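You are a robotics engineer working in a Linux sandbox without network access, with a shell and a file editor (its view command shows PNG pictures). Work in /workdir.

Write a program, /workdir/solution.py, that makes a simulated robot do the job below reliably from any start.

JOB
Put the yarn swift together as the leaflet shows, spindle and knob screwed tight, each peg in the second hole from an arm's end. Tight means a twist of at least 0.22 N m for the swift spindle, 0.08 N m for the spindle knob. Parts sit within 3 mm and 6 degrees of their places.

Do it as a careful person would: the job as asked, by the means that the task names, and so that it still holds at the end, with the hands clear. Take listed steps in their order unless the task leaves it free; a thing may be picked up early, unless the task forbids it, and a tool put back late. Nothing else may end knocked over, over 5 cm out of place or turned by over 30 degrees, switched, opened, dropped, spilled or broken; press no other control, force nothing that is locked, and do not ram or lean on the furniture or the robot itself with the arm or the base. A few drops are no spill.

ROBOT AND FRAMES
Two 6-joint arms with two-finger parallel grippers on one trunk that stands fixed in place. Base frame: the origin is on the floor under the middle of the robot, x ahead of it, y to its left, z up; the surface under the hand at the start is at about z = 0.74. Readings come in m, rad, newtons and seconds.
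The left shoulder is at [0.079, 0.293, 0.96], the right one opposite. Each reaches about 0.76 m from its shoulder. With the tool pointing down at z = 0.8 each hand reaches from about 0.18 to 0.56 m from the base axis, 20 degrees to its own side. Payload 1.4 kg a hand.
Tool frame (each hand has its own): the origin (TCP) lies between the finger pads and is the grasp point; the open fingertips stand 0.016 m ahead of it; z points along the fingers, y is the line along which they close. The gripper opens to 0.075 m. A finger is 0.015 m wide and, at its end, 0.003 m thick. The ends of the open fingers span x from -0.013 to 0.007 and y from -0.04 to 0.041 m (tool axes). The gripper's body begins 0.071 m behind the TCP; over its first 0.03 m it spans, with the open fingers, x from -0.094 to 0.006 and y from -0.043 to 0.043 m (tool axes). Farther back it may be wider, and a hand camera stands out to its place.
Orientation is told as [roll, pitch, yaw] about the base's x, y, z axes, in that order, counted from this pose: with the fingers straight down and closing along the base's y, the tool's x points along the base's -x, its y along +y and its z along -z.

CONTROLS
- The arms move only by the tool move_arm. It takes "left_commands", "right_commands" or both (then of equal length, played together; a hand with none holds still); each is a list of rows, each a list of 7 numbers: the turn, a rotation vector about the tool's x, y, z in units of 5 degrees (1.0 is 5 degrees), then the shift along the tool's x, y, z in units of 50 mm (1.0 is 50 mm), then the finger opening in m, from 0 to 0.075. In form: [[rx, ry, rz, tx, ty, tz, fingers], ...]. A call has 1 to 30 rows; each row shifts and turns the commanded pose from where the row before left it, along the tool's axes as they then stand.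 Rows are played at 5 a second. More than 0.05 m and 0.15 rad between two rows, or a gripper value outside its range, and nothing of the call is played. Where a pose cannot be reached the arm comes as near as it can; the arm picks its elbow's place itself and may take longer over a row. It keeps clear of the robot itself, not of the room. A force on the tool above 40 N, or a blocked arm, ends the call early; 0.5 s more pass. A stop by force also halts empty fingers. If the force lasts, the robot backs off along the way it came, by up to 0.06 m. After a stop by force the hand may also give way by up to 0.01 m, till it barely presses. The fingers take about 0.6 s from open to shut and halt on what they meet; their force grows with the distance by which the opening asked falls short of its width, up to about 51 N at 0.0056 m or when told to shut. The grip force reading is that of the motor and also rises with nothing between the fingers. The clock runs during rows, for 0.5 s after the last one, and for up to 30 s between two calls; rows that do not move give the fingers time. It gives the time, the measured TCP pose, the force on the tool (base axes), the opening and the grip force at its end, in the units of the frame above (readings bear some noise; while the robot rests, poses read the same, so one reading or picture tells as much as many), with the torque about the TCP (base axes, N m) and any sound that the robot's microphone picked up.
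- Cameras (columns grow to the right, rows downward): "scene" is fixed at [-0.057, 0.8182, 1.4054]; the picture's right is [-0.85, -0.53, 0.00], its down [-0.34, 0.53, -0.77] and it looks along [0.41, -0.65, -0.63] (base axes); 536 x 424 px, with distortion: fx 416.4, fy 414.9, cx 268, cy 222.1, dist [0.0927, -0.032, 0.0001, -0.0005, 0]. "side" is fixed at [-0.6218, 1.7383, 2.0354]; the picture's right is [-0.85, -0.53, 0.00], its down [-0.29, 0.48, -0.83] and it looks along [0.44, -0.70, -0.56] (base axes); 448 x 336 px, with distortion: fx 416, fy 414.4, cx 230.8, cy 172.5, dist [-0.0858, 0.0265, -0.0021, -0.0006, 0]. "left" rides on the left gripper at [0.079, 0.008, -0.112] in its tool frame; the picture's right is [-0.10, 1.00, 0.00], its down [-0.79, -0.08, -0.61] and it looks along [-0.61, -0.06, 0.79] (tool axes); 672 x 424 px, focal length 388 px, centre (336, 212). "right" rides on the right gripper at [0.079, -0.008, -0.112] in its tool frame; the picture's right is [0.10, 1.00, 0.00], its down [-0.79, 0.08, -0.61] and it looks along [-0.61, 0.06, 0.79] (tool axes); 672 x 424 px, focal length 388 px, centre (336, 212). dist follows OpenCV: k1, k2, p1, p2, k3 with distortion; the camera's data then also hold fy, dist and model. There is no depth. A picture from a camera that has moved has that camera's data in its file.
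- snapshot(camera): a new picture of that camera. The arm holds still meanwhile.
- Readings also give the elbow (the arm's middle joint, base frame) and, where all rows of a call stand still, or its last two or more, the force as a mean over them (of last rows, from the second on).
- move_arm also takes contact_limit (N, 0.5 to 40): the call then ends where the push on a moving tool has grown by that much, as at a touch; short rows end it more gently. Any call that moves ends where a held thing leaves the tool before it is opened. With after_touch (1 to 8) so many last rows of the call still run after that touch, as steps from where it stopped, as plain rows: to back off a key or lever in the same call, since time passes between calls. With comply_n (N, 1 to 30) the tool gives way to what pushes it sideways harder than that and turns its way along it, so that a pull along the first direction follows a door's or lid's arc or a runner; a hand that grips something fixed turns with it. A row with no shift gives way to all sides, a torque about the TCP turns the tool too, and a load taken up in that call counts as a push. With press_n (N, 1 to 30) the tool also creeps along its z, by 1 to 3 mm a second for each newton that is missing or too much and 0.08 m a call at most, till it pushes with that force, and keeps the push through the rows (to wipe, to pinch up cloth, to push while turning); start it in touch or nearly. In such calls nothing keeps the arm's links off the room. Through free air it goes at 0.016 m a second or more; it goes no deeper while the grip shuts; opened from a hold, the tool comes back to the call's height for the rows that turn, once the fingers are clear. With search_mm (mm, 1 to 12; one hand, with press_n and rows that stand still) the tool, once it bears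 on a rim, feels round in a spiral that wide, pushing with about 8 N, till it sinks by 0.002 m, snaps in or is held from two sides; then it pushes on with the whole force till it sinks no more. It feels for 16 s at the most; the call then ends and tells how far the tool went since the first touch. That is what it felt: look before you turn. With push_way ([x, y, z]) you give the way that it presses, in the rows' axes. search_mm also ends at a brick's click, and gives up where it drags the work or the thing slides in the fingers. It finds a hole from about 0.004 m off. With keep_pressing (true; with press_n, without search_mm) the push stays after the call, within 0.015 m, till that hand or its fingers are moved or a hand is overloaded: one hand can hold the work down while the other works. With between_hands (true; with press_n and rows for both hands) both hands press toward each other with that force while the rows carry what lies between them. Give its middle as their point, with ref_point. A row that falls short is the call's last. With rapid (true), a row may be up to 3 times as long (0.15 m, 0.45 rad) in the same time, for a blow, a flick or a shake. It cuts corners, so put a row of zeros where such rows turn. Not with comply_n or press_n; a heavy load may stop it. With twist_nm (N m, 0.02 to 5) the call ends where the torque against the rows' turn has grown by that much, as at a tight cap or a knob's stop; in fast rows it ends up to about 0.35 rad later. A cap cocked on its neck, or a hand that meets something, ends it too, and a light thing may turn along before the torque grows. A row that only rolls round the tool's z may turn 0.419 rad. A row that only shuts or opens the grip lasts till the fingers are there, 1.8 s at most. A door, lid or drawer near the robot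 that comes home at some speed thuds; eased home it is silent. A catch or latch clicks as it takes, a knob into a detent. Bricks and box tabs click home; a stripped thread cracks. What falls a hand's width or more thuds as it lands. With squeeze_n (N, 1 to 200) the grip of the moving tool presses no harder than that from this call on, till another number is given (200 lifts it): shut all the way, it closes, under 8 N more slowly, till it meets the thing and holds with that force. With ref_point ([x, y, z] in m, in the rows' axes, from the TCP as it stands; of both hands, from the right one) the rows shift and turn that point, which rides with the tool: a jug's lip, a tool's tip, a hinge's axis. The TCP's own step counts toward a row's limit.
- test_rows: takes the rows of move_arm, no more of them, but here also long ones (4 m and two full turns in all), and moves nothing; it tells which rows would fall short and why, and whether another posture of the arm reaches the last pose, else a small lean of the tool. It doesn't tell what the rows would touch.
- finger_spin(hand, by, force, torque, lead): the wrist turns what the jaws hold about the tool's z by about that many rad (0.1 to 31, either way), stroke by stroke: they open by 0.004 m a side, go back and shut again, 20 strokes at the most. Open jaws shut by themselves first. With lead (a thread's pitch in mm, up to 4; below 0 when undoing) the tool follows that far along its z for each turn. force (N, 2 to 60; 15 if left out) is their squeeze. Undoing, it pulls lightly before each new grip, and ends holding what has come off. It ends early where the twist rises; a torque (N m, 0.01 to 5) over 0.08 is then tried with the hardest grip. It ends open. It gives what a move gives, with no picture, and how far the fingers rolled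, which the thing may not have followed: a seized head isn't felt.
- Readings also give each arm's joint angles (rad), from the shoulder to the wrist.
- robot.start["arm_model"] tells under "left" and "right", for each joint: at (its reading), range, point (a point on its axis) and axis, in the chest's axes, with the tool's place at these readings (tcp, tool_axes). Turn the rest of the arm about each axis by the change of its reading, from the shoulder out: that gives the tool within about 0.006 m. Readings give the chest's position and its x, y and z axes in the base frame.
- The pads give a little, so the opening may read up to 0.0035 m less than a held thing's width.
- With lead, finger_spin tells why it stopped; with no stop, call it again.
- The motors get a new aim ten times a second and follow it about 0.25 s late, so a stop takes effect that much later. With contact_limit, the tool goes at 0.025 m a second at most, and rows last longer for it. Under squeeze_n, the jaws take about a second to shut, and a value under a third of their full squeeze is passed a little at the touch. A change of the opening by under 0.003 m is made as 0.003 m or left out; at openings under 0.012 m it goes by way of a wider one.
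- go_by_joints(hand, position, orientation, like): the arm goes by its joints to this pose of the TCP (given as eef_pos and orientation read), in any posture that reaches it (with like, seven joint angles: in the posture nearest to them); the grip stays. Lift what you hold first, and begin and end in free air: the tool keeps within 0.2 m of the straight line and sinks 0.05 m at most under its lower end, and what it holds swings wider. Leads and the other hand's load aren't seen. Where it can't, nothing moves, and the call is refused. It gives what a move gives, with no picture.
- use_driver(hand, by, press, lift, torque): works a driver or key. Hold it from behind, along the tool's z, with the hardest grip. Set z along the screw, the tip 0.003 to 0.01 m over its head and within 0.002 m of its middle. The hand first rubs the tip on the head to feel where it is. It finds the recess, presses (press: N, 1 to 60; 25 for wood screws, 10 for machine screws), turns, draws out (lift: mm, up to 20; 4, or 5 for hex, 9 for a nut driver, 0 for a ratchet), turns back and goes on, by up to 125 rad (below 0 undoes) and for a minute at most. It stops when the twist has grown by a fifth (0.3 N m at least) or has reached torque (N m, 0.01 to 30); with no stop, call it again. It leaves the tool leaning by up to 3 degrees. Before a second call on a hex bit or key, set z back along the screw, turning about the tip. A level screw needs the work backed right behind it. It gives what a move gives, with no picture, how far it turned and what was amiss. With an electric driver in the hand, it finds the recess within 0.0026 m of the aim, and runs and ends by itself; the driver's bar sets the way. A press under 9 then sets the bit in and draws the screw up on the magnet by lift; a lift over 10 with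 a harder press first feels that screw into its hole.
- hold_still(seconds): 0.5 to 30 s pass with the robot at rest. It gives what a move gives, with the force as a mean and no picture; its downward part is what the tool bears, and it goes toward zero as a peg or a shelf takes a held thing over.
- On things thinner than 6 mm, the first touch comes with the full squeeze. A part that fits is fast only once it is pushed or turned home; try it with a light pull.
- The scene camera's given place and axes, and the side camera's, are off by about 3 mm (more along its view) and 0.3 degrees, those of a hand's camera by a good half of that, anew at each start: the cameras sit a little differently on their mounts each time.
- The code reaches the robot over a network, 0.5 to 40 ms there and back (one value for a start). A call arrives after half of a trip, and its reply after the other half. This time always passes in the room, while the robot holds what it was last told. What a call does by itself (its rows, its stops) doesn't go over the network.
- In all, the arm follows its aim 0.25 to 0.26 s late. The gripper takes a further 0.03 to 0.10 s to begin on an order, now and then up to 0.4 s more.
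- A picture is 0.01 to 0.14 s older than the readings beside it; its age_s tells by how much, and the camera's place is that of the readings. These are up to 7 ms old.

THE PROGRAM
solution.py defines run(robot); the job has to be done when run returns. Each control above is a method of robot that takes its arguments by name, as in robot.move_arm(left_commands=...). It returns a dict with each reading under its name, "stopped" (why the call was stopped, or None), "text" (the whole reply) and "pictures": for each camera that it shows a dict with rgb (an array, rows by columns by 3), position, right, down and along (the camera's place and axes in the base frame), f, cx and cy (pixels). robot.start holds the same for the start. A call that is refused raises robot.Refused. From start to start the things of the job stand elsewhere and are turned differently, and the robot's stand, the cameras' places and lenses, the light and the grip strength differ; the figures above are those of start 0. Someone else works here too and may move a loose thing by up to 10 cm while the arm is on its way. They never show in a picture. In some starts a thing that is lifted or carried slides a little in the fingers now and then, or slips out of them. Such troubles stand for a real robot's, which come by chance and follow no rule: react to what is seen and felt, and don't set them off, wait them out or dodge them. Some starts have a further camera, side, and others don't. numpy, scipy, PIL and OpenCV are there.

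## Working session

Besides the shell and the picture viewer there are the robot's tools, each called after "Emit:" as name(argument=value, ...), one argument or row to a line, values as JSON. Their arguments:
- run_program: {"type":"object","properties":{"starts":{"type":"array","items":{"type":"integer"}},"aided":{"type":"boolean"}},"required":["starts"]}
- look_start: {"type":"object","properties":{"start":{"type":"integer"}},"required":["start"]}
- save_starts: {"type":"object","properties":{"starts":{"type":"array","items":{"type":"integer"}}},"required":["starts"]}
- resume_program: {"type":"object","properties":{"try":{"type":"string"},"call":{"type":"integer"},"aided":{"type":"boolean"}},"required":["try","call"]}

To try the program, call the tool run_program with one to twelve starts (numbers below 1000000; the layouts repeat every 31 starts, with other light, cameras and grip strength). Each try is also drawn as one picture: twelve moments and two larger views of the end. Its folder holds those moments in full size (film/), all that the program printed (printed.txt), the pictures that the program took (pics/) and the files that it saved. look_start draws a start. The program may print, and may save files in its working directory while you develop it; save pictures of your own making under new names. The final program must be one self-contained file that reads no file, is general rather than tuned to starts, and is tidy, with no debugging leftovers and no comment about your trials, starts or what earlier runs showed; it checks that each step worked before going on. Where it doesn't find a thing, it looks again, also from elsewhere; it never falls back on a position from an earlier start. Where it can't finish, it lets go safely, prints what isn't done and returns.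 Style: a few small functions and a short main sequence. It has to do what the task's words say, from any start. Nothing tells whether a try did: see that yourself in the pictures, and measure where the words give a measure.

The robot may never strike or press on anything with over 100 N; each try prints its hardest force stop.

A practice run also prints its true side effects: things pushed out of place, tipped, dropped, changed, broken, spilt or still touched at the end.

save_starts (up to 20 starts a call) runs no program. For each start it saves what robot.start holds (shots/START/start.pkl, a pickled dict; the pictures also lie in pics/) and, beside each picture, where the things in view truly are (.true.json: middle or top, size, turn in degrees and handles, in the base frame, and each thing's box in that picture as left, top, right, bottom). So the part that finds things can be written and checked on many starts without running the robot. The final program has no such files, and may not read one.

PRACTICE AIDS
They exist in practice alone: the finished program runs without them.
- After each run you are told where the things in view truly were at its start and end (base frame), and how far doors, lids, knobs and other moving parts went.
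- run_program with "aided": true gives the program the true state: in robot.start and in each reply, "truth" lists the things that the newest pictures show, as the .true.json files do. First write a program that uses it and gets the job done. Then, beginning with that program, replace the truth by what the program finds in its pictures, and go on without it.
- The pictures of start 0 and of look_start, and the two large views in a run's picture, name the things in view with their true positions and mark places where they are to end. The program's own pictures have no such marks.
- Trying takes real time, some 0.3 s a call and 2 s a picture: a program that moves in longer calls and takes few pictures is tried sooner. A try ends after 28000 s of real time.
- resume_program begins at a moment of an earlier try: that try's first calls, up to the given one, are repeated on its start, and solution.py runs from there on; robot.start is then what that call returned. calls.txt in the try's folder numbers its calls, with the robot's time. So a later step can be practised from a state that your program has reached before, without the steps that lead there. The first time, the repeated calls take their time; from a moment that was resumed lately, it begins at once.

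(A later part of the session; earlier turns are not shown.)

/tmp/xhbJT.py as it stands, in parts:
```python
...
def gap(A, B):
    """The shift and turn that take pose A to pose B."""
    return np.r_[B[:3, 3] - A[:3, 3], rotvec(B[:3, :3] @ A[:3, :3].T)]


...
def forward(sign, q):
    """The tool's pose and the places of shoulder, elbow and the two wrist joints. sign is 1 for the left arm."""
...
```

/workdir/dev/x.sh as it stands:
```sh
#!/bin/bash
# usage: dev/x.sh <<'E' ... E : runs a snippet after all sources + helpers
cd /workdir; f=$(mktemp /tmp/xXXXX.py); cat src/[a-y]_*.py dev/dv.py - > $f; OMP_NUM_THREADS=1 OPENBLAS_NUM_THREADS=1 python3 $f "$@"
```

View /workdir/m.png

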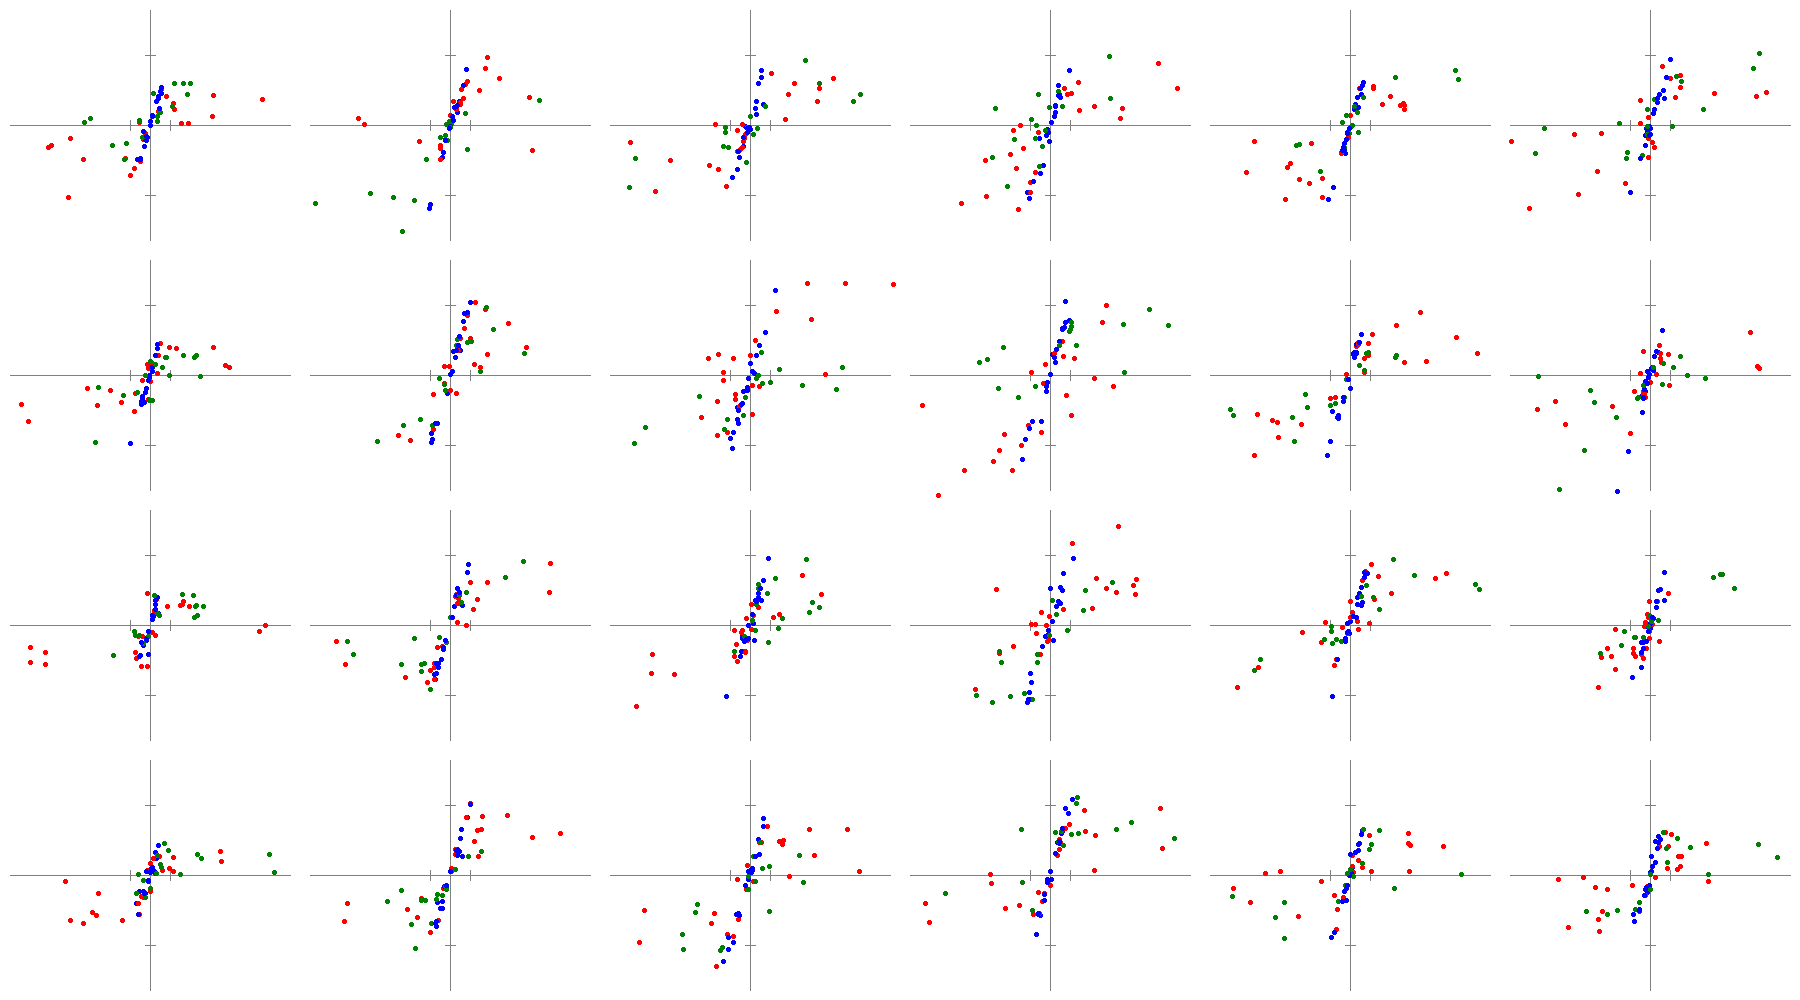

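```bash
cd /workdir; cat > /tmp/t.py <<'E'
np.set_printoptions(precision=1,floatmode='fixed',formatter={'float':lambda x:'%5.1f'%x})
D=pickle.load(open('runs/014_start7/data.pkl','rb')); sg=D[0]['sg']
for i in range(1,42):
    a,b=D[i-1],D[i]
    if i%3==2: continue
    e=gap(forward(sg,b['read'])[0],forward(sg,b['cmd'])[0]); s=gap(forward(sg,a['cmd'])[0],forward(sg,b['cmd'])[0])
    print('%2d'%i,'dc',(b['cmd']-a['cmd'])*1000,'dq',(b['read']-a['read'])*1000,'e',(b['cmd']-b['read'])*1000,'s',s[:3]*1000,'e',e[:3]*1000)
E
dev/x.sh < /tmp/t.py
```

```text
 1 dc [  4.0   3.9  -2.9  -2.4   2.3  -2.3] dq [  6.0   3.9   0.3  -6.2  -0.3  -2.7] e [  2.7   6.1  -3.8   1.9   6.3   1.5] s [  0.9   1.3  -0.3] e [  0.4   0.1  -1.0]
 3 dc [ -0.0  -0.0   0.0   8.9   4.4   4.3] dq [  0.1  -1.3   0.8   4.5  -0.1   0.2] e [  2.0   4.0  -2.2   2.2   7.7   5.1] s [ -1.8  -1.1  -0.6] e [  0.1  -0.3  -0.8]
 4 dc [  0.0   0.0  -0.0   8.9   4.4   4.3] dq [  0.4   0.2   1.6  -0.5   8.3   4.9] e [  1.6   3.8  -3.9  11.6   3.7   4.5] s [ -1.8  -1.1  -0.5] e [ -1.7  -0.4  -0.8]
 6 dc [  0.0   0.0  13.8  23.8   0.0  -0.0] dq [  2.2  -1.2  10.8  28.6   3.5   7.3] e [ -1.1   4.3   1.1   4.7   0.4  -2.3] s [ -9.7  -3.0  -5.4] e [ -1.5  -1.0  -2.0]
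 7 dc [ -0.0   0.0  13.8  23.8   0.0   0.0] dq [ -5.6   1.2  13.4  23.2  -2.9  -2.7] e [  4.5   3.1   1.5   5.3   3.3   0.3] s [ -9.8  -3.0  -5.1] e [ -2.2   0.3  -1.6]
 9 dc [-53.9  45.6 -49.7 -23.7  41.6   0.0] dq [-46.6  45.2 -42.6 -15.3  35.9  -1.6] e [ -5.7   4.6  -6.9  -3.0   6.7   1.1] s [ 24.5 -19.5   0.7] e [  3.3  -2.3   0.7]
10 dc [-53.9  45.6 -49.7 -23.7  41.6   0.0] dq [-56.3  41.3 -44.9 -31.7  41.1   1.1] e [ -3.3   8.9 -11.6   5.0   7.3   0.0] s [ 23.0 -21.9   0.6] e [  2.3  -2.0   0.1]
12 dc [  2.0  -3.9   2.6  -4.4  -3.3  -3.3] dq [  4.9   3.2  -6.9   1.0   4.9   1.7] e [ -5.9   0.3  -0.7  -2.4  -0.7  -4.8] s [  0.3   1.2   0.8] e [  1.1  -2.1   0.2]
13 dc [  2.0  -3.9   2.6  -4.4  -3.3  -3.3] dq [ -2.3  -0.5   0.6  -5.6  -3.6  -4.0] e [ -1.7  -3.1   1.3  -1.2  -0.4  -4.0] s [  0.3   1.2   0.8] e [  0.2  -0.7   0.8]
15 dc [  4.8  11.7  -5.7   0.0  -6.4 -11.0] dq [  4.4   8.5  -3.0  -1.5  -1.9 -10.6] e [ -1.4  -0.0  -1.1  -0.0  -5.7  -6.4] s [  0.7   2.5  -2.5] e [  0.3   0.2   0.3]
16 dc [  4.8  11.7  -5.7   0.0  -6.4 -11.0] dq [ -0.3   9.5  -4.1  -1.2 -12.5 -16.8] e [  3.6   2.2  -2.8   1.2   0.4  -0.6] s [  0.6   2.5  -2.5] e [  0.3   1.3  -0.0]
18 dc [ 12.9 -13.8  28.6  21.0  13.6   0.0] dq [ 13.5  -3.1  19.1  19.2   7.2   1.6] e [  3.3  -8.2   7.0   2.3   6.9  -2.0] s [-13.6  -0.4  -4.2] e [ -2.2  -0.5   0.8]
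19 dc [ 12.9 -13.8  28.6  21.0  13.6   0.0] dq [ 13.3 -14.6  31.2  16.8  16.0   1.4] e [  2.9  -7.5   4.4   6.6   4.5  -3.4] s [-13.6  -0.7  -3.9] e [ -2.4  -0.5   1.1]
21 dc [ 55.0  -0.0 -41.9 -32.9 -50.1 -21.0] dq [ 58.0  -1.7 -31.0 -21.4 -39.4 -19.7] e [ -0.1  -6.0  -7.0  -4.1  -6.1  -4.7] s [ 15.4  31.9  12.7] e [  3.4   1.8   4.3]
22 dc [ 55.0   0.0 -41.9 -32.9 -50.1 -21.0] dq [ 55.9  -2.8 -44.7 -27.8 -47.2 -16.8] e [ -0.9  -3.2  -4.2  -9.2  -9.0  -8.9] s [ 12.1  33.5  14.5] e [  3.2   1.9   3.1]
24 dc [ -3.1  -4.1  -2.5   3.3   3.6  -0.0] dq [ -3.5  -2.2  -1.1  -0.8  -1.7  -3.0] e [ -3.9  -5.4  -5.2  -4.2  -5.0  -4.4] s [  0.8  -1.6   2.1] e [  3.0   0.1   3.9]
25 dc [ -3.1  -4.1  -2.5   3.3   3.6  -0.0] dq [ -2.3  -3.0  -3.1   1.2  -0.3  -0.2] e [ -4.7  -6.5  -4.6  -2.0  -1.2  -4.3] s [  0.8  -1.6   2.1] e [  2.7  -1.0   4.0]
27 dc [  0.0  10.5   5.1  -7.4  10.5  -4.1] dq [  1.6   0.5   1.2  -9.2   9.2  -4.7] e [ -5.9   3.1  -0.6   0.1   0.3  -3.4] s [  0.2  -2.0  -4.8] e [  0.8  -2.4  -1.0]
28 dc [  0.0  10.5   5.1  -7.4  10.5  -4.1] dq [ -4.3   9.9   2.0  -7.3   2.2  -5.7] e [ -1.6   3.7   2.5   0.0   8.6  -1.8] s [  0.1  -2.0  -4.8] e [ -0.3  -2.4  -2.1]
30 dc [ 17.3  13.6   0.0  29.0 -21.5 -16.8] dq [ 12.3  12.8   1.8  20.1 -11.6 -14.8] e [  2.7   6.1  -4.0  14.1  -2.5  -4.5] s [-10.2   6.4  -7.0] e [ -2.7   0.4  -1.9]
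31 dc [ 17.3 -13.6  -0.0  29.0 -21.5 -16.8] dq [ 17.3   0.2  -3.2  36.6 -22.9 -17.9] e [  2.7  -7.8  -0.8   6.4  -1.0  -3.4] s [ -8.7   6.7   3.0] e [ -1.1   0.7   2.6]
33 dc [-55.9 -49.7   0.0  37.1   0.0  -0.0] dq [-48.4 -54.4  -3.0  36.3  -0.9  -2.4] e [ -4.0  -2.4   1.0   5.6   1.1  -0.2] s [  1.1 -21.6  15.3] e [ -1.0  -2.0   0.2]
34 dc [-55.9 -49.7  -0.0  37.1   0.0  -0.0] dq [-54.4 -46.5  -2.0  38.3  -0.6  -3.6] e [ -5.4  -5.6   3.0   4.4   1.8   3.4] s [ -0.9 -21.5  14.8] e [ -1.2  -2.5   0.7]
36 dc [  3.9  -3.5   0.0   0.0   4.4  -2.5] dq [  1.1  -0.5   0.5   1.9   1.6   0.9] e [ -1.6  -9.2   3.0   1.5   4.0  -0.9] s [ -0.0   0.6   1.2] e [ -0.6  -1.5   2.1]
37 dc [  3.9  -3.5  -0.0  -0.0   4.4  -2.5] dq [ -1.9  -7.1   3.9  -2.0   2.8  -1.6] e [  4.2  -5.6  -0.9   3.5   5.7  -1.8] s [ -0.0   0.6   1.2] e [ -0.5   0.4   2.0]
39 dc [ -4.9  -8.8  -7.8  -8.8   9.3   6.5] dq [ -0.7  -8.7  -4.2  -1.9  12.4   3.5] e [ -2.6  -5.6  -3.7  -4.2   2.3   0.6] s [  5.1  -1.8   6.2] e [  2.5  -0.7   3.4]
40 dc [ -4.9  -8.8   7.8  -8.8   9.3   6.5] dq [ -5.9  -7.8  -1.6  -3.2   7.7  -0.4] e [ -1.5  -6.6   5.7  -9.8   3.9   7.5] s [  0.7  -3.0   1.3] e [  1.0  -0.7   1.2]
```

```bash
cd /workdir; cat > /tmp/t.py <<'E'
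np.set_printoptions(precision=1,floatmode='fixed',formatter={'float':lambda x:'%5.1f'%x})
D=pickle.load(open('runs/014_start7/data.pkl','rb')); sg=D[0]['sg']
print(D[0]['q'],np.round(D[0]['read'],3).tolist())
def J(x): q=np.array(x['q'])[[0,1,3,4,5,6]]; return q
for i in range(1,30):
    a,b=D[i-1],D[i]
    d=gap(forward(sg,J(b))[0],forward(sg,b['read'])[0])
    print('%2d'%i,'dc',(b['cmd']-a['cmd'])*1000,'dq',(J(b)-J(a))*1000,'e',(b['cmd']-J(b))*1000,'pose-FK',d*1000)
E
dev/x.sh < /tmp/t.py
```

```text
[0.288, 0.122, 0.0, 2.033, 0.531, 1.585, 0.031] [0.289, 0.121, 2.035, 0.531, 1.587, 0.032]
 1 dc [  4.0   3.9  -2.9  -2.4   2.3  -2.3] dq [  9.0   4.0   2.0  -6.0   3.0  -1.0] e [  0.6   5.3  -3.4   1.2   4.6   1.1] pose-FK [  0.2  -0.4   0.2   1.6  -0.7  -0.9]
 2 dc [  0.0   0.0   0.0   0.0   0.0   0.0] dq [ -2.0   1.0   0.0   2.0   0.0   0.0] e [  2.6   4.3  -3.4  -0.8   4.6   1.1] pose-FK [  0.2   0.0  -0.0  -1.4   0.5  -0.2]
 3 dc [ -0.0  -0.0   0.0   8.9   4.4   4.3] dq [  0.0   0.0   0.0   4.0   0.0   0.0] e [  2.6   4.3  -3.4   4.1   9.0   5.3] pose-FK [ -0.1  -0.0   0.2  -1.3   0.6  -0.2]
 4 dc [  0.0   0.0  -0.0   8.9   4.4   4.3] dq [  0.0   0.0   0.0   3.0  11.0   5.0] e [  2.6   4.3  -3.4  10.0   2.4   4.6] pose-FK [  0.0   0.6  -0.2   1.5  -0.4   1.4]
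 5 dc [  0.0   0.0   0.0   0.0   0.0   0.0] dq [  2.0   0.0   0.0   0.0   0.0   0.0] e [  0.6   4.3  -3.4  10.0   2.4   4.6] pose-FK [  0.2   0.1   0.0   1.2   0.6   0.4]
 6 dc [  0.0   0.0  13.8  23.8   0.0  -0.0] dq [  1.0   0.0  11.0  28.0   1.0   5.0] e [ -0.4   4.3  -0.6   5.8   1.4  -0.4] pose-FK [  0.2   0.2   0.4   0.1  -0.6  -1.5]
 7 dc [ -0.0   0.0  13.8  23.8   0.0   0.0] dq [ -5.0   2.0  12.0  23.0  -1.0  -2.0] e [  4.6   2.3   1.3   6.7   2.4   1.6] pose-FK [ -0.3   0.2   0.3   1.2   0.7  -0.7]
 8 dc [  0.0   0.0   0.0   0.0   0.0   0.0] dq [  2.0  -2.0   1.0   1.0   0.0   2.0] e [  2.6   4.3   0.3   5.7   2.4  -0.4] pose-FK [ -0.1   0.1  -0.0  -1.3   0.1   0.4]
 9 dc [-53.9  45.6 -49.7 -23.7  41.6   0.0] dq [-45.0  46.0 -43.0 -15.0  40.0   0.0] e [ -6.3   3.9  -6.4  -3.0   4.0  -0.4] pose-FK [ -0.2   0.2   0.1   1.9   0.4   1.8]
10 dc [-53.9  45.6 -49.7 -23.7  41.6   0.0] dq [-58.0  42.0 -46.0 -30.0  37.0  -2.0] e [ -2.1   7.5 -10.1   3.4   8.6   1.6] pose-FK [ -0.0   0.3   0.1  -0.3  -1.8  -0.9]
11 dc [  0.0   0.0   0.0   0.0   0.0   0.0] dq [  0.0   0.0   0.0   0.0   1.0   0.0] e [ -2.1   7.5 -10.1   3.4   7.6   1.6] pose-FK [ -0.2   0.3  -0.1   0.3   0.4  -0.5]
12 dc [  2.0  -3.9   2.6  -4.4  -3.3  -3.3] dq [  5.0   3.0  -7.0   0.0   4.0   2.0] e [ -5.2   0.5  -0.4  -1.1   0.4  -3.7] pose-FK [ -0.4   0.1  -0.2  -0.8   1.5  -0.7]
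13 dc [  2.0  -3.9   2.6  -4.4  -3.3  -3.3] dq [ -2.0   0.0   0.0  -3.0  -4.0  -2.0] e [ -1.2  -3.4   2.2  -2.5   1.1  -5.0] pose-FK [  0.1  -0.1  -0.0  -1.6  -1.0   0.7]
14 dc [  0.0   0.0   0.0   0.0   0.0   0.0] dq [  0.0   0.0   0.0   0.0   2.0   0.0] e [ -1.2  -3.4   2.2  -2.5  -0.9  -5.0] pose-FK [  0.0   0.2  -0.1   0.2  -0.6  -0.5]
15 dc [  4.8  11.7  -5.7   0.0  -6.4 -11.0] dq [  6.0   7.0  -1.0  -4.0  -2.0 -10.0] e [ -2.5   1.3  -2.5   1.5  -5.3  -6.0] pose-FK [  0.1  -0.4  -0.1  -0.5   1.3  -1.6]
16 dc [  4.8  11.7  -5.7   0.0  -6.4 -11.0] dq [ -2.0  12.0  -7.0   2.0 -14.0 -16.0] e [  4.3   1.0  -1.2  -0.5   2.3  -1.0] pose-FK [ -0.0  -0.1   0.1  -1.6  -1.7   0.2]
17 dc [  0.0   0.0   0.0   0.0   0.0   0.0] dq [  0.0  -1.0   0.0   0.0   2.0   0.0] e [  4.3   2.0  -1.2  -0.5   0.3  -1.0] pose-FK [ -0.1   0.1  -0.1   0.0  -0.3   1.0]
18 dc [ 12.9 -13.8  28.6  21.0  13.6   0.0] dq [ 14.0  -4.0  19.0  19.0   7.0   2.0] e [  3.2  -7.8   8.3   1.5   6.9  -3.0] pose-FK [ -0.3  -0.1  -0.4  -0.5   0.9   0.9]
19 dc [ 12.9 -13.8  28.6  21.0  13.6   0.0] dq [ 14.0 -14.0  31.0  16.0  16.0   0.0] e [  2.1  -7.7   5.9   6.6   4.5  -3.0] pose-FK [ -0.4  -0.4  -0.3  -0.1   1.2  -1.2]
20 dc [  0.0   0.0   0.0   0.0   0.0   0.0] dq [  0.0   2.0   0.0   0.0   0.0   0.0] e [  2.1  -9.7   5.9   6.6   4.5  -3.0] pose-FK [ -0.3  -0.3   0.1   0.3  -0.8  -1.2]
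21 dc [ 55.0  -0.0 -41.9 -32.9 -50.1 -21.0] dq [ 57.0  -2.0 -31.0 -21.0 -39.0 -19.0] e [  0.2  -7.7  -5.0  -5.3  -6.5  -5.0] pose-FK [ -0.3   0.1   0.0   0.5  -0.7   0.7]
22 dc [ 55.0   0.0 -41.9 -32.9 -50.1 -21.0] dq [ 56.0  -3.0 -44.0 -28.0 -47.0 -16.0] e [ -0.8  -4.7  -2.9 -10.2  -9.6 -10.0] pose-FK [ -0.1   0.1   0.2   0.4  -1.1   1.4]
23 dc [  0.0   0.0   0.0   0.0   0.0   0.0] dq [  2.0   0.0   0.0  -2.0  -2.0  -3.0] e [ -2.8  -4.7  -2.9  -8.2  -7.6  -7.0] pose-FK [ -0.2   0.1   0.2  -1.9  -1.0  -0.1]
24 dc [ -3.1  -4.1  -2.5   3.3   3.6  -0.0] dq [ -2.0  -2.0  -1.0   0.0   0.0  -2.0] e [ -3.8  -6.8  -4.5  -4.9  -4.0  -5.0] pose-FK [  0.1  -0.1   0.3  -0.6  -1.7   0.1]
25 dc [ -3.1  -4.1  -2.5   3.3   3.6  -0.0] dq [ -3.0  -5.0  -2.0   0.0   0.0  -2.0] e [ -3.9  -5.9  -5.0  -1.7  -0.5  -3.0] pose-FK [ -0.1   0.2  -0.1  -0.2   0.5  -0.7]
26 dc [  0.0   0.0   0.0   0.0   0.0   0.0] dq [  0.0   1.0   0.0   0.0   0.0   0.0] e [ -3.9  -6.9  -5.0  -1.7  -0.5  -3.0] pose-FK [  0.1   0.2   0.1   0.1  -0.4  -0.7]
27 dc [  0.0  10.5   5.1  -7.4  10.5  -4.1] dq [  2.0   0.0   2.0  -9.0   9.0  -5.0] e [ -5.9   3.6  -1.9  -0.0   1.0  -2.1] pose-FK [  0.4   0.1   0.2   0.2  -0.9  -1.5]
28 dc [  0.0  10.5   5.1  -7.4  10.5  -4.1] dq [ -4.0  11.0   0.0  -7.0   4.0  -4.0] e [ -1.9   3.1   3.2  -0.4   7.6  -2.2] pose-FK [ -0.1   0.0   0.0   0.8  -0.0   0.5]
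29 dc [  0.0   0.0   0.0   0.0   0.0   0.0] dq [  0.0   0.0   3.0  -3.0   0.0   0.0] e [ -1.9   3.1   0.2   2.6   7.6  -2.2] pose-FK [ -0.1   0.1   0.2   0.7  -2.2   0.1]
```

```bash
cd /workdir; ls; wc -l src/*.py exp/*.py dev/*; cat dev/build.sh; cat src/a_geom.py src/b_shapes.py
```

```text
__pycache__
bak
dev
exp
m.png
m1.png
m2.png
pics
runs
shots
solution.py
src
src_old
start0
tools_lay.py
     87 src/a_geom.py
    154 src/b_shapes.py
    101 src/c_belief.py
     49 src/d_kin.py
    179 src/e_vision.py
    145 src/f_hand.py
     48 src/g_bench.py
    210 src/h_plan.py
    276 src/i_steps.py
     23 exp/e1.py
     28 exp/e2.py
     18 exp/e3.py
     43 exp/e4.py
     35 exp/e5.py
     49 exp/e6.py
     15 exp/e7.py
     47 exp/m1.py
     40 exp/util.py
      0 dev/__pycache__
     26 dev/base0.py
      3 dev/build.sh
     53 dev/dv.py
      6 dev/ed.py
     31 dev/fake.py
      3 dev/fakes.sh
     61 dev/hooks.py
     29 dev/kin.py
     26 dev/lay.py
      3 dev/lg.sh
     18 dev/mont.py
      2 dev/replay.py
     52 dev/resid.py
     19 dev/show.sh
      3 dev/sm.sh
      3 dev/x.sh
   1885 total
#!/bin/bash
# usage: dev/build.sh files... : dev build of solution.py
cd /workdir; cat src/[a-y]_*.py dev/dv.py dev/hooks.py "$@" > solution.py; python3 -m py_compile solution.py
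"""Assembles the yarn swift: feet, spindle, ring, arms, knob and pegs, in the leaflet's order.

The joints read some degrees off, so every grasp and every fit is aimed by the hand's own camera:
models of the parts are fitted to the edges in its picture, and the hand moves by what they show.
"""
import functools
import itertools
from typing import NamedTuple

import cv2
import numpy as np
from scipy.linalg import block_diag, eigh
from scipy.spatial import ConvexHull
from scipy.spatial.transform import Rotation

# ---------------------------------------------------------------- poses

X, Y, Z = np.eye(3)
DOWN = np.diag([-1.0, 1.0, -1.0])
TABLE = 0.74


def unit(v):
    v = np.asarray(v, float)
    return v / np.maximum(np.linalg.norm(v, axis=-1, keepdims=True), 1e-12)


def rot(v):
    return cv2.Rodrigues(np.asarray(v, float))[0]


def rotvec(R):
    return Rotation.from_matrix(R[:3, :3]).as_rotvec()


def pose(p=(0, 0, 0), R=np.eye(3)):
    T = np.eye(4)
    T[:3, :3], T[:3, 3] = R, p
    return T


def inv(T):
    return pose(-T[:3, :3].T @ T[:3, 3], T[:3, :3].T)


def apply(T, points):
    return np.asarray(points) @ T[:3, :3].T + T[:3, 3]


def moved(T, shift=(0, 0, 0), turn=(0, 0, 0), about=None):
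    """T turned about a point (its own origin unless given) and shifted, both in base axes."""
    about = T[:3, 3] if about is None else about
    R = rot(turn)
    return pose(about + R @ (T[:3, 3] - about) + shift, R @ T[:3, :3])


def raised(T, height):
    return pose(T[:3, 3] + Z * height, T[:3, :3])


def gap(A, B):
    """The shift and turn that take pose A to pose B."""
    return np.r_[B[:3, 3] - A[:3, 3], rotvec(B[:3, :3] @ A[:3, :3].T)]


def between(A, B, share):
    d = gap(A, B) * share
    return moved(A, d[:3], d[3:])


def heading(v):
    return np.arctan2(v[1], v[0])


def wrap(angle, period=2 * np.pi):
    return (angle + period / 2) % period - period / 2


def swing(a, b):
    """The shortest turn that takes direction a to direction b."""
    axis = np.cross(a, b)
    return unit(axis) * np.arctan2(np.linalg.norm(axis), np.dot(a, b))


def norm(v):
    return float(np.linalg.norm(v))


# ---------------------------------------------------------------- shapes of the parts

SMOOTH, SHARP, HOLE = range(3)


class Shape:
    """Sampled edges for fitting to pictures, and convex pieces for hiding and for clearance."""

    def __init__(self, margin=0.0007):
        self.edges = np.zeros((0, 16))
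        self.hulls = []
        self.radius, self.margin = 0.0, margin

    def edge(self, a, b, face1, face2, kind, rounding=0.0, roughness=0.0):
        a, b = np.asarray(a, float), np.asarray(b, float)
        count = int(norm(b - a) / 0.00201) + 1
        points = a + np.outer((np.arange(count) + 0.5) / count, b - a)
        rest = np.r_[unit(b - a), face1, face2, kind, norm(b - a) / count, rounding, roughness]
        self.edges = np.vstack([self.edges, np.c_[points, np.tile(rest, (count, 1))]])

    def hull(self, corners):
        corners = np.asarray(corners, float)
        planes = np.unique(ConvexHull(corners).equations.round(5), axis=0)
        self.hulls.append((planes, corners))
        self.radius = max(self.radius, np.linalg.norm(corners, axis=1).max())
        return self

    def skin(self):
        """Points all over the surface, about a centimetre apart."""
        points = []
        for _, corners in self.hulls:
            for face in corners[ConvexHull(corners).simplices]:
                n = int(np.ptp(face, axis=0).max() / 0.008) + 1
                points += [np.array([i, j, n - i - j]) @ face / n for i in range(n + 1) for j in range(n + 1 - i)]
        points = np.array(points)[np.unique(np.round(np.divide(points, 0.011)), axis=0, return_index=True)[1]]
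        return np.vstack([points] + [corners for _, corners in self.hulls])

    def contains(self, points):
        return any((points @ planes[:, :3].T + planes[:, 3] < 0).all(1).any() for planes, _ in self.hulls)

    def box(self, low, high):
        return self.hull(list(itertools.product(*zip(low, high))))

    def prism(self, outline, half):
        """An outline in x and z, counter-clockwise, drawn out along y. Its long edges and its corners are rounded."""
        corners = np.array([(x, 0, z) for x, z in outline], float)
        faces = unit(np.cross(Y, np.roll(corners, -1, 0) - corners))
        for i, (a, b) in enumerate(zip(corners, np.roll(corners, -1, 0))):
            rounding = 0.0007 if abs(b[0] - a[0]) > 0.05 else 0.0017 if abs(a[0]) > 0.05 else 0
            for side in (-Y, Y):
                self.edge(a + side * half, b + side * half, faces[i], side, SHARP, rounding)
            self.edge(a - Y * half, a + Y * half, faces[i - 1], faces[i], SHARP)
        return self

    def lathe(self, profile, flutes=0.0, sides=36):
        """A turned body: (radius, z) from its foot to its top. Its wide part may have flutes that deep."""
        profile = np.array([(0, profile[0][1]), *profile, (0, profile[-1][1])], float)
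        slopes = unit(np.diff(profile, axis=0)) @ [[0, -1], [1, 0]]
        step = 2 * np.pi / sides

        def turned(v, k):
            return np.array([v[0] * np.cos(k * step), v[0] * np.sin(k * step), v[1]])

        for i in range(1, len(profile) - 1):
            kind = SHARP if slopes[i - 1] @ slopes[i] < 0.8 else SMOOTH
            a, b = profile[i], profile[i + 1]
            rough = flutes / 2 * (a[0] > 0.01)
            for k in range(sides):
                self.edge(turned(a - [rough, 0], k), turned(a - [rough, 0], k + 1), turned(slopes[i - 1], k + 0.5),
                          turned(slopes[i], k + 0.5), kind, roughness=rough)
                if b[1] > a[1]:
                    self.edge(turned(a, k), turned(b, k), turned(slopes[i], k - 0.5), turned(slopes[i], k + 0.5), SMOOTH,
                              roughness=rough / 2)
            if b[1] > a[1]:
                self.hull([turned(v, k) for v in (a, b) for k in range(0, sides, 3)])
        return self

    def hole(self, x, y, z, radius, up):
        ring = [np.array([x + radius * np.cos(a), y + radius * np.sin(a), z]) for a in np.linspace(0, 2 * np.pi, 17)]
        for a, b in zip(ring, ring[1:]):
            self.edge(a, b, Z * up, unit((a + b) / 2 - [x, y, z]), HOLE)
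        return self


def bar(length, width, height, notch_up, floor, pads, holes):
    """A bar with a half-lap notch whose floor is at that z. It stands on pads."""
    l, w, h, n = length / 2, width / 2, height / 2, width / 2 + 0.00035
    low = pads + 0.001 - h
    if notch_up:
        outline = [(-l, low), (l, low), (l, h), (n, h), (n, floor), (-n, floor), (-n, h), (-l, h)]
    else:
        outline = [(-l, low), (-n, low), (-n, floor), (n, floor), (n, low), (l, low), (l, h), (-l, h)]
    shape = Shape().prism(outline, w).box((-l, -w, low), (-n, w, h)).box((n, -w, low), (l, w, h))
    shape.box((-l, -w, low if notch_up else floor), (l, w, floor if notch_up else h))
    for x, radius in holes:
        shape.hole(x, 0, floor if notch_up and x == 0 else h, radius, 1)
    return shape


ARM_HOLES = [(x, 0.004) for x in (0, -0.18, -0.14, -0.1, 0.1, 0.14, 0.18)]
LOWER_FOOT = bar(0.28, 0.044, 0.024, True, 0.0015, 0.003, [(0, 0.00675)])
UPPER_FOOT = bar(0.28, 0.044, 0.024, False, 0.0015, 0.003, [(0, 0.00435)])
LOWER_ARM = bar(0.4, 0.032, 0.016, True, 0, 0, ARM_HOLES)
UPPER_ARM = bar(0.4, 0.032, 0.016, False, 0, 0, ARM_HOLES)
RING = Shape().lathe([(0.0147, -0.005), (0.0152, 0.005)]).hole(0, 0, 0.005, 0.004, 1)
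KNOB = Shape().lathe([(0.0151, -0.0115), (0.0151, 0.007), (0.0122, 0.0113)], 0.001)
SPINDLE = Shape().lathe([(0.003, -0.045), (0.0039, -0.044), (0.0039, -0.025), (0.017, -0.025), (0.017, 0.0012),
                         (0.0143, 0.0067), (0.00375, 0.0067), (0.00375, 0.0436), (0.0026, 0.045)], 0.0012)
PEG = Shape().lathe([(0.003, -0.049), (0.00375, -0.048), (0.00375, -0.035), (0.0078, -0.035), (0.0078, -0.0313),
                     (0.006, -0.023), (0.006, 0.025), (0.0078, 0.033), (0.0078, 0.0475), (0.006, 0.049)])
BLOCK = Shape().prism([(-0.095, -0.014), (0.095, -0.014), (0.095, 0.015), (-0.095, 0.015)], 0.055)
BLOCK.box((-0.095, -0.055, -0.015), (0.095, 0.055, 0.015))
STAND = Shape(0.004).box((-0.09, -0.432, 0.8), (0.164, 0.432, 0.85)).box((-0.09, -0.04, 0.8), (-0.01, 0.04, 1.5))
STAND.box((0.01, 0.25, 0.8), (0.11, 0.35, 1.0)).box((0.01, -0.35, 0.8), (0.11, -0.25, 1.0))
LEAFLET = Shape(0.008)
for edge in np.linspace(0, 0.9, 10):
    LEAFLET.hull([(x, y, z) for y in (-0.212, 0.212) for k in (edge, edge + 0.1)
                  for x, z in ((0.1365 * k - 0.0965, 0.265 * k), (0.1365 * k - 0.085, 0))])

FINGER = [(x, y, 0.0165) for x in (-0.004, 0.007) for y in (0, 0.002)] + [(0.008, 0.007, -0.015), (-0.022, 0.006, -0.015),
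                                                                          (-0.022, 0, -0.015), (0.008, 0, -0.015)]
KNUCKLE = FINGER[4:] + [(x, y, z) for x in (-0.055, 0.009) for y in (0, 0.023) for z in (-0.055, -0.072)]


@functools.cache
def gripper(millimetres):
    """A hand at this opening, in its tool frame: body, motor, wrist, camera and fingers."""
    shape = Shape(0.002).box((-0.099, -0.043, -0.101), (0.008, 0.043, -0.064))
    shape.box((-0.08, -0.035, -0.27), (-0.008, 0.035, -0.1)).box((-0.01, -0.015, -0.17), (0.066, 0.015, -0.125))
    shape.box((0.064, -0.024, -0.142), (0.107, 0.024, -0.113))
    for side in (-1, 1):
        for piece in (FINGER, KNUCKLE):
            shape.hull((np.array(piece) + Y * millimetres / 2000) * [1, side, 1])
    return shape


FINGER_OUTLINE = [  # mm, in the left hand's tool frame, fully open
    (8.9, -38.3, 9.0, 8.8, -42.8, -15.2), (9.0, -44.0, -19.0, 8.6, -59.6, -54.9), (8.6, -60.1, -57.4, 8.8, -60.0, -62.4),
    (-43.2, -36.3, -44.0, -6.0, -36.0, 9.0), (-2.1, -37.0, 13.6, 4.5, -37.1, 14.0), (7.5, -36.9, 12.0, 7.5, -38.4, 12.3),
    (8.7, 43.6, -14.1, 8.8, 39.6, 8.0), (8.7, 57.3, -47.8, 8.9, 44.8, -18.5), (8.9, 59.1, -71.2, 8.7, 59.2, -56.0),
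    (-8.1, 37.6, 13.7, -39.2, 38.5, -28.8), (1.8, 38.5, 18.3, -4.9, 38.3, 17.5), (7.7, 39.4, 12.0, 7.7, 38.0, 12.2),
    (8.5, 25.0, -65.5, 8.8, 7.3, -65.6)]


def finger_outline(sign):
    """The open fingers as the hand's own camera sees them; the right hand is the left one's mirror image."""
    shape, mirror = Shape(), np.array([1, sign, 1])
    for a, b in np.reshape(FINGER_OUTLINE, (-1, 2, 3)) / 1000:
        sight = unit(np.array([0.079, 0.008, -0.112]) - a)
        out = unit(np.cross(b - a, sight))
        shape.edge(a * mirror, b * mirror, unit(out + sight) * mirror, unit(out - sight) * mirror, SMOOTH)
    return shapewc: dev/__pycache__: Is a directory
```

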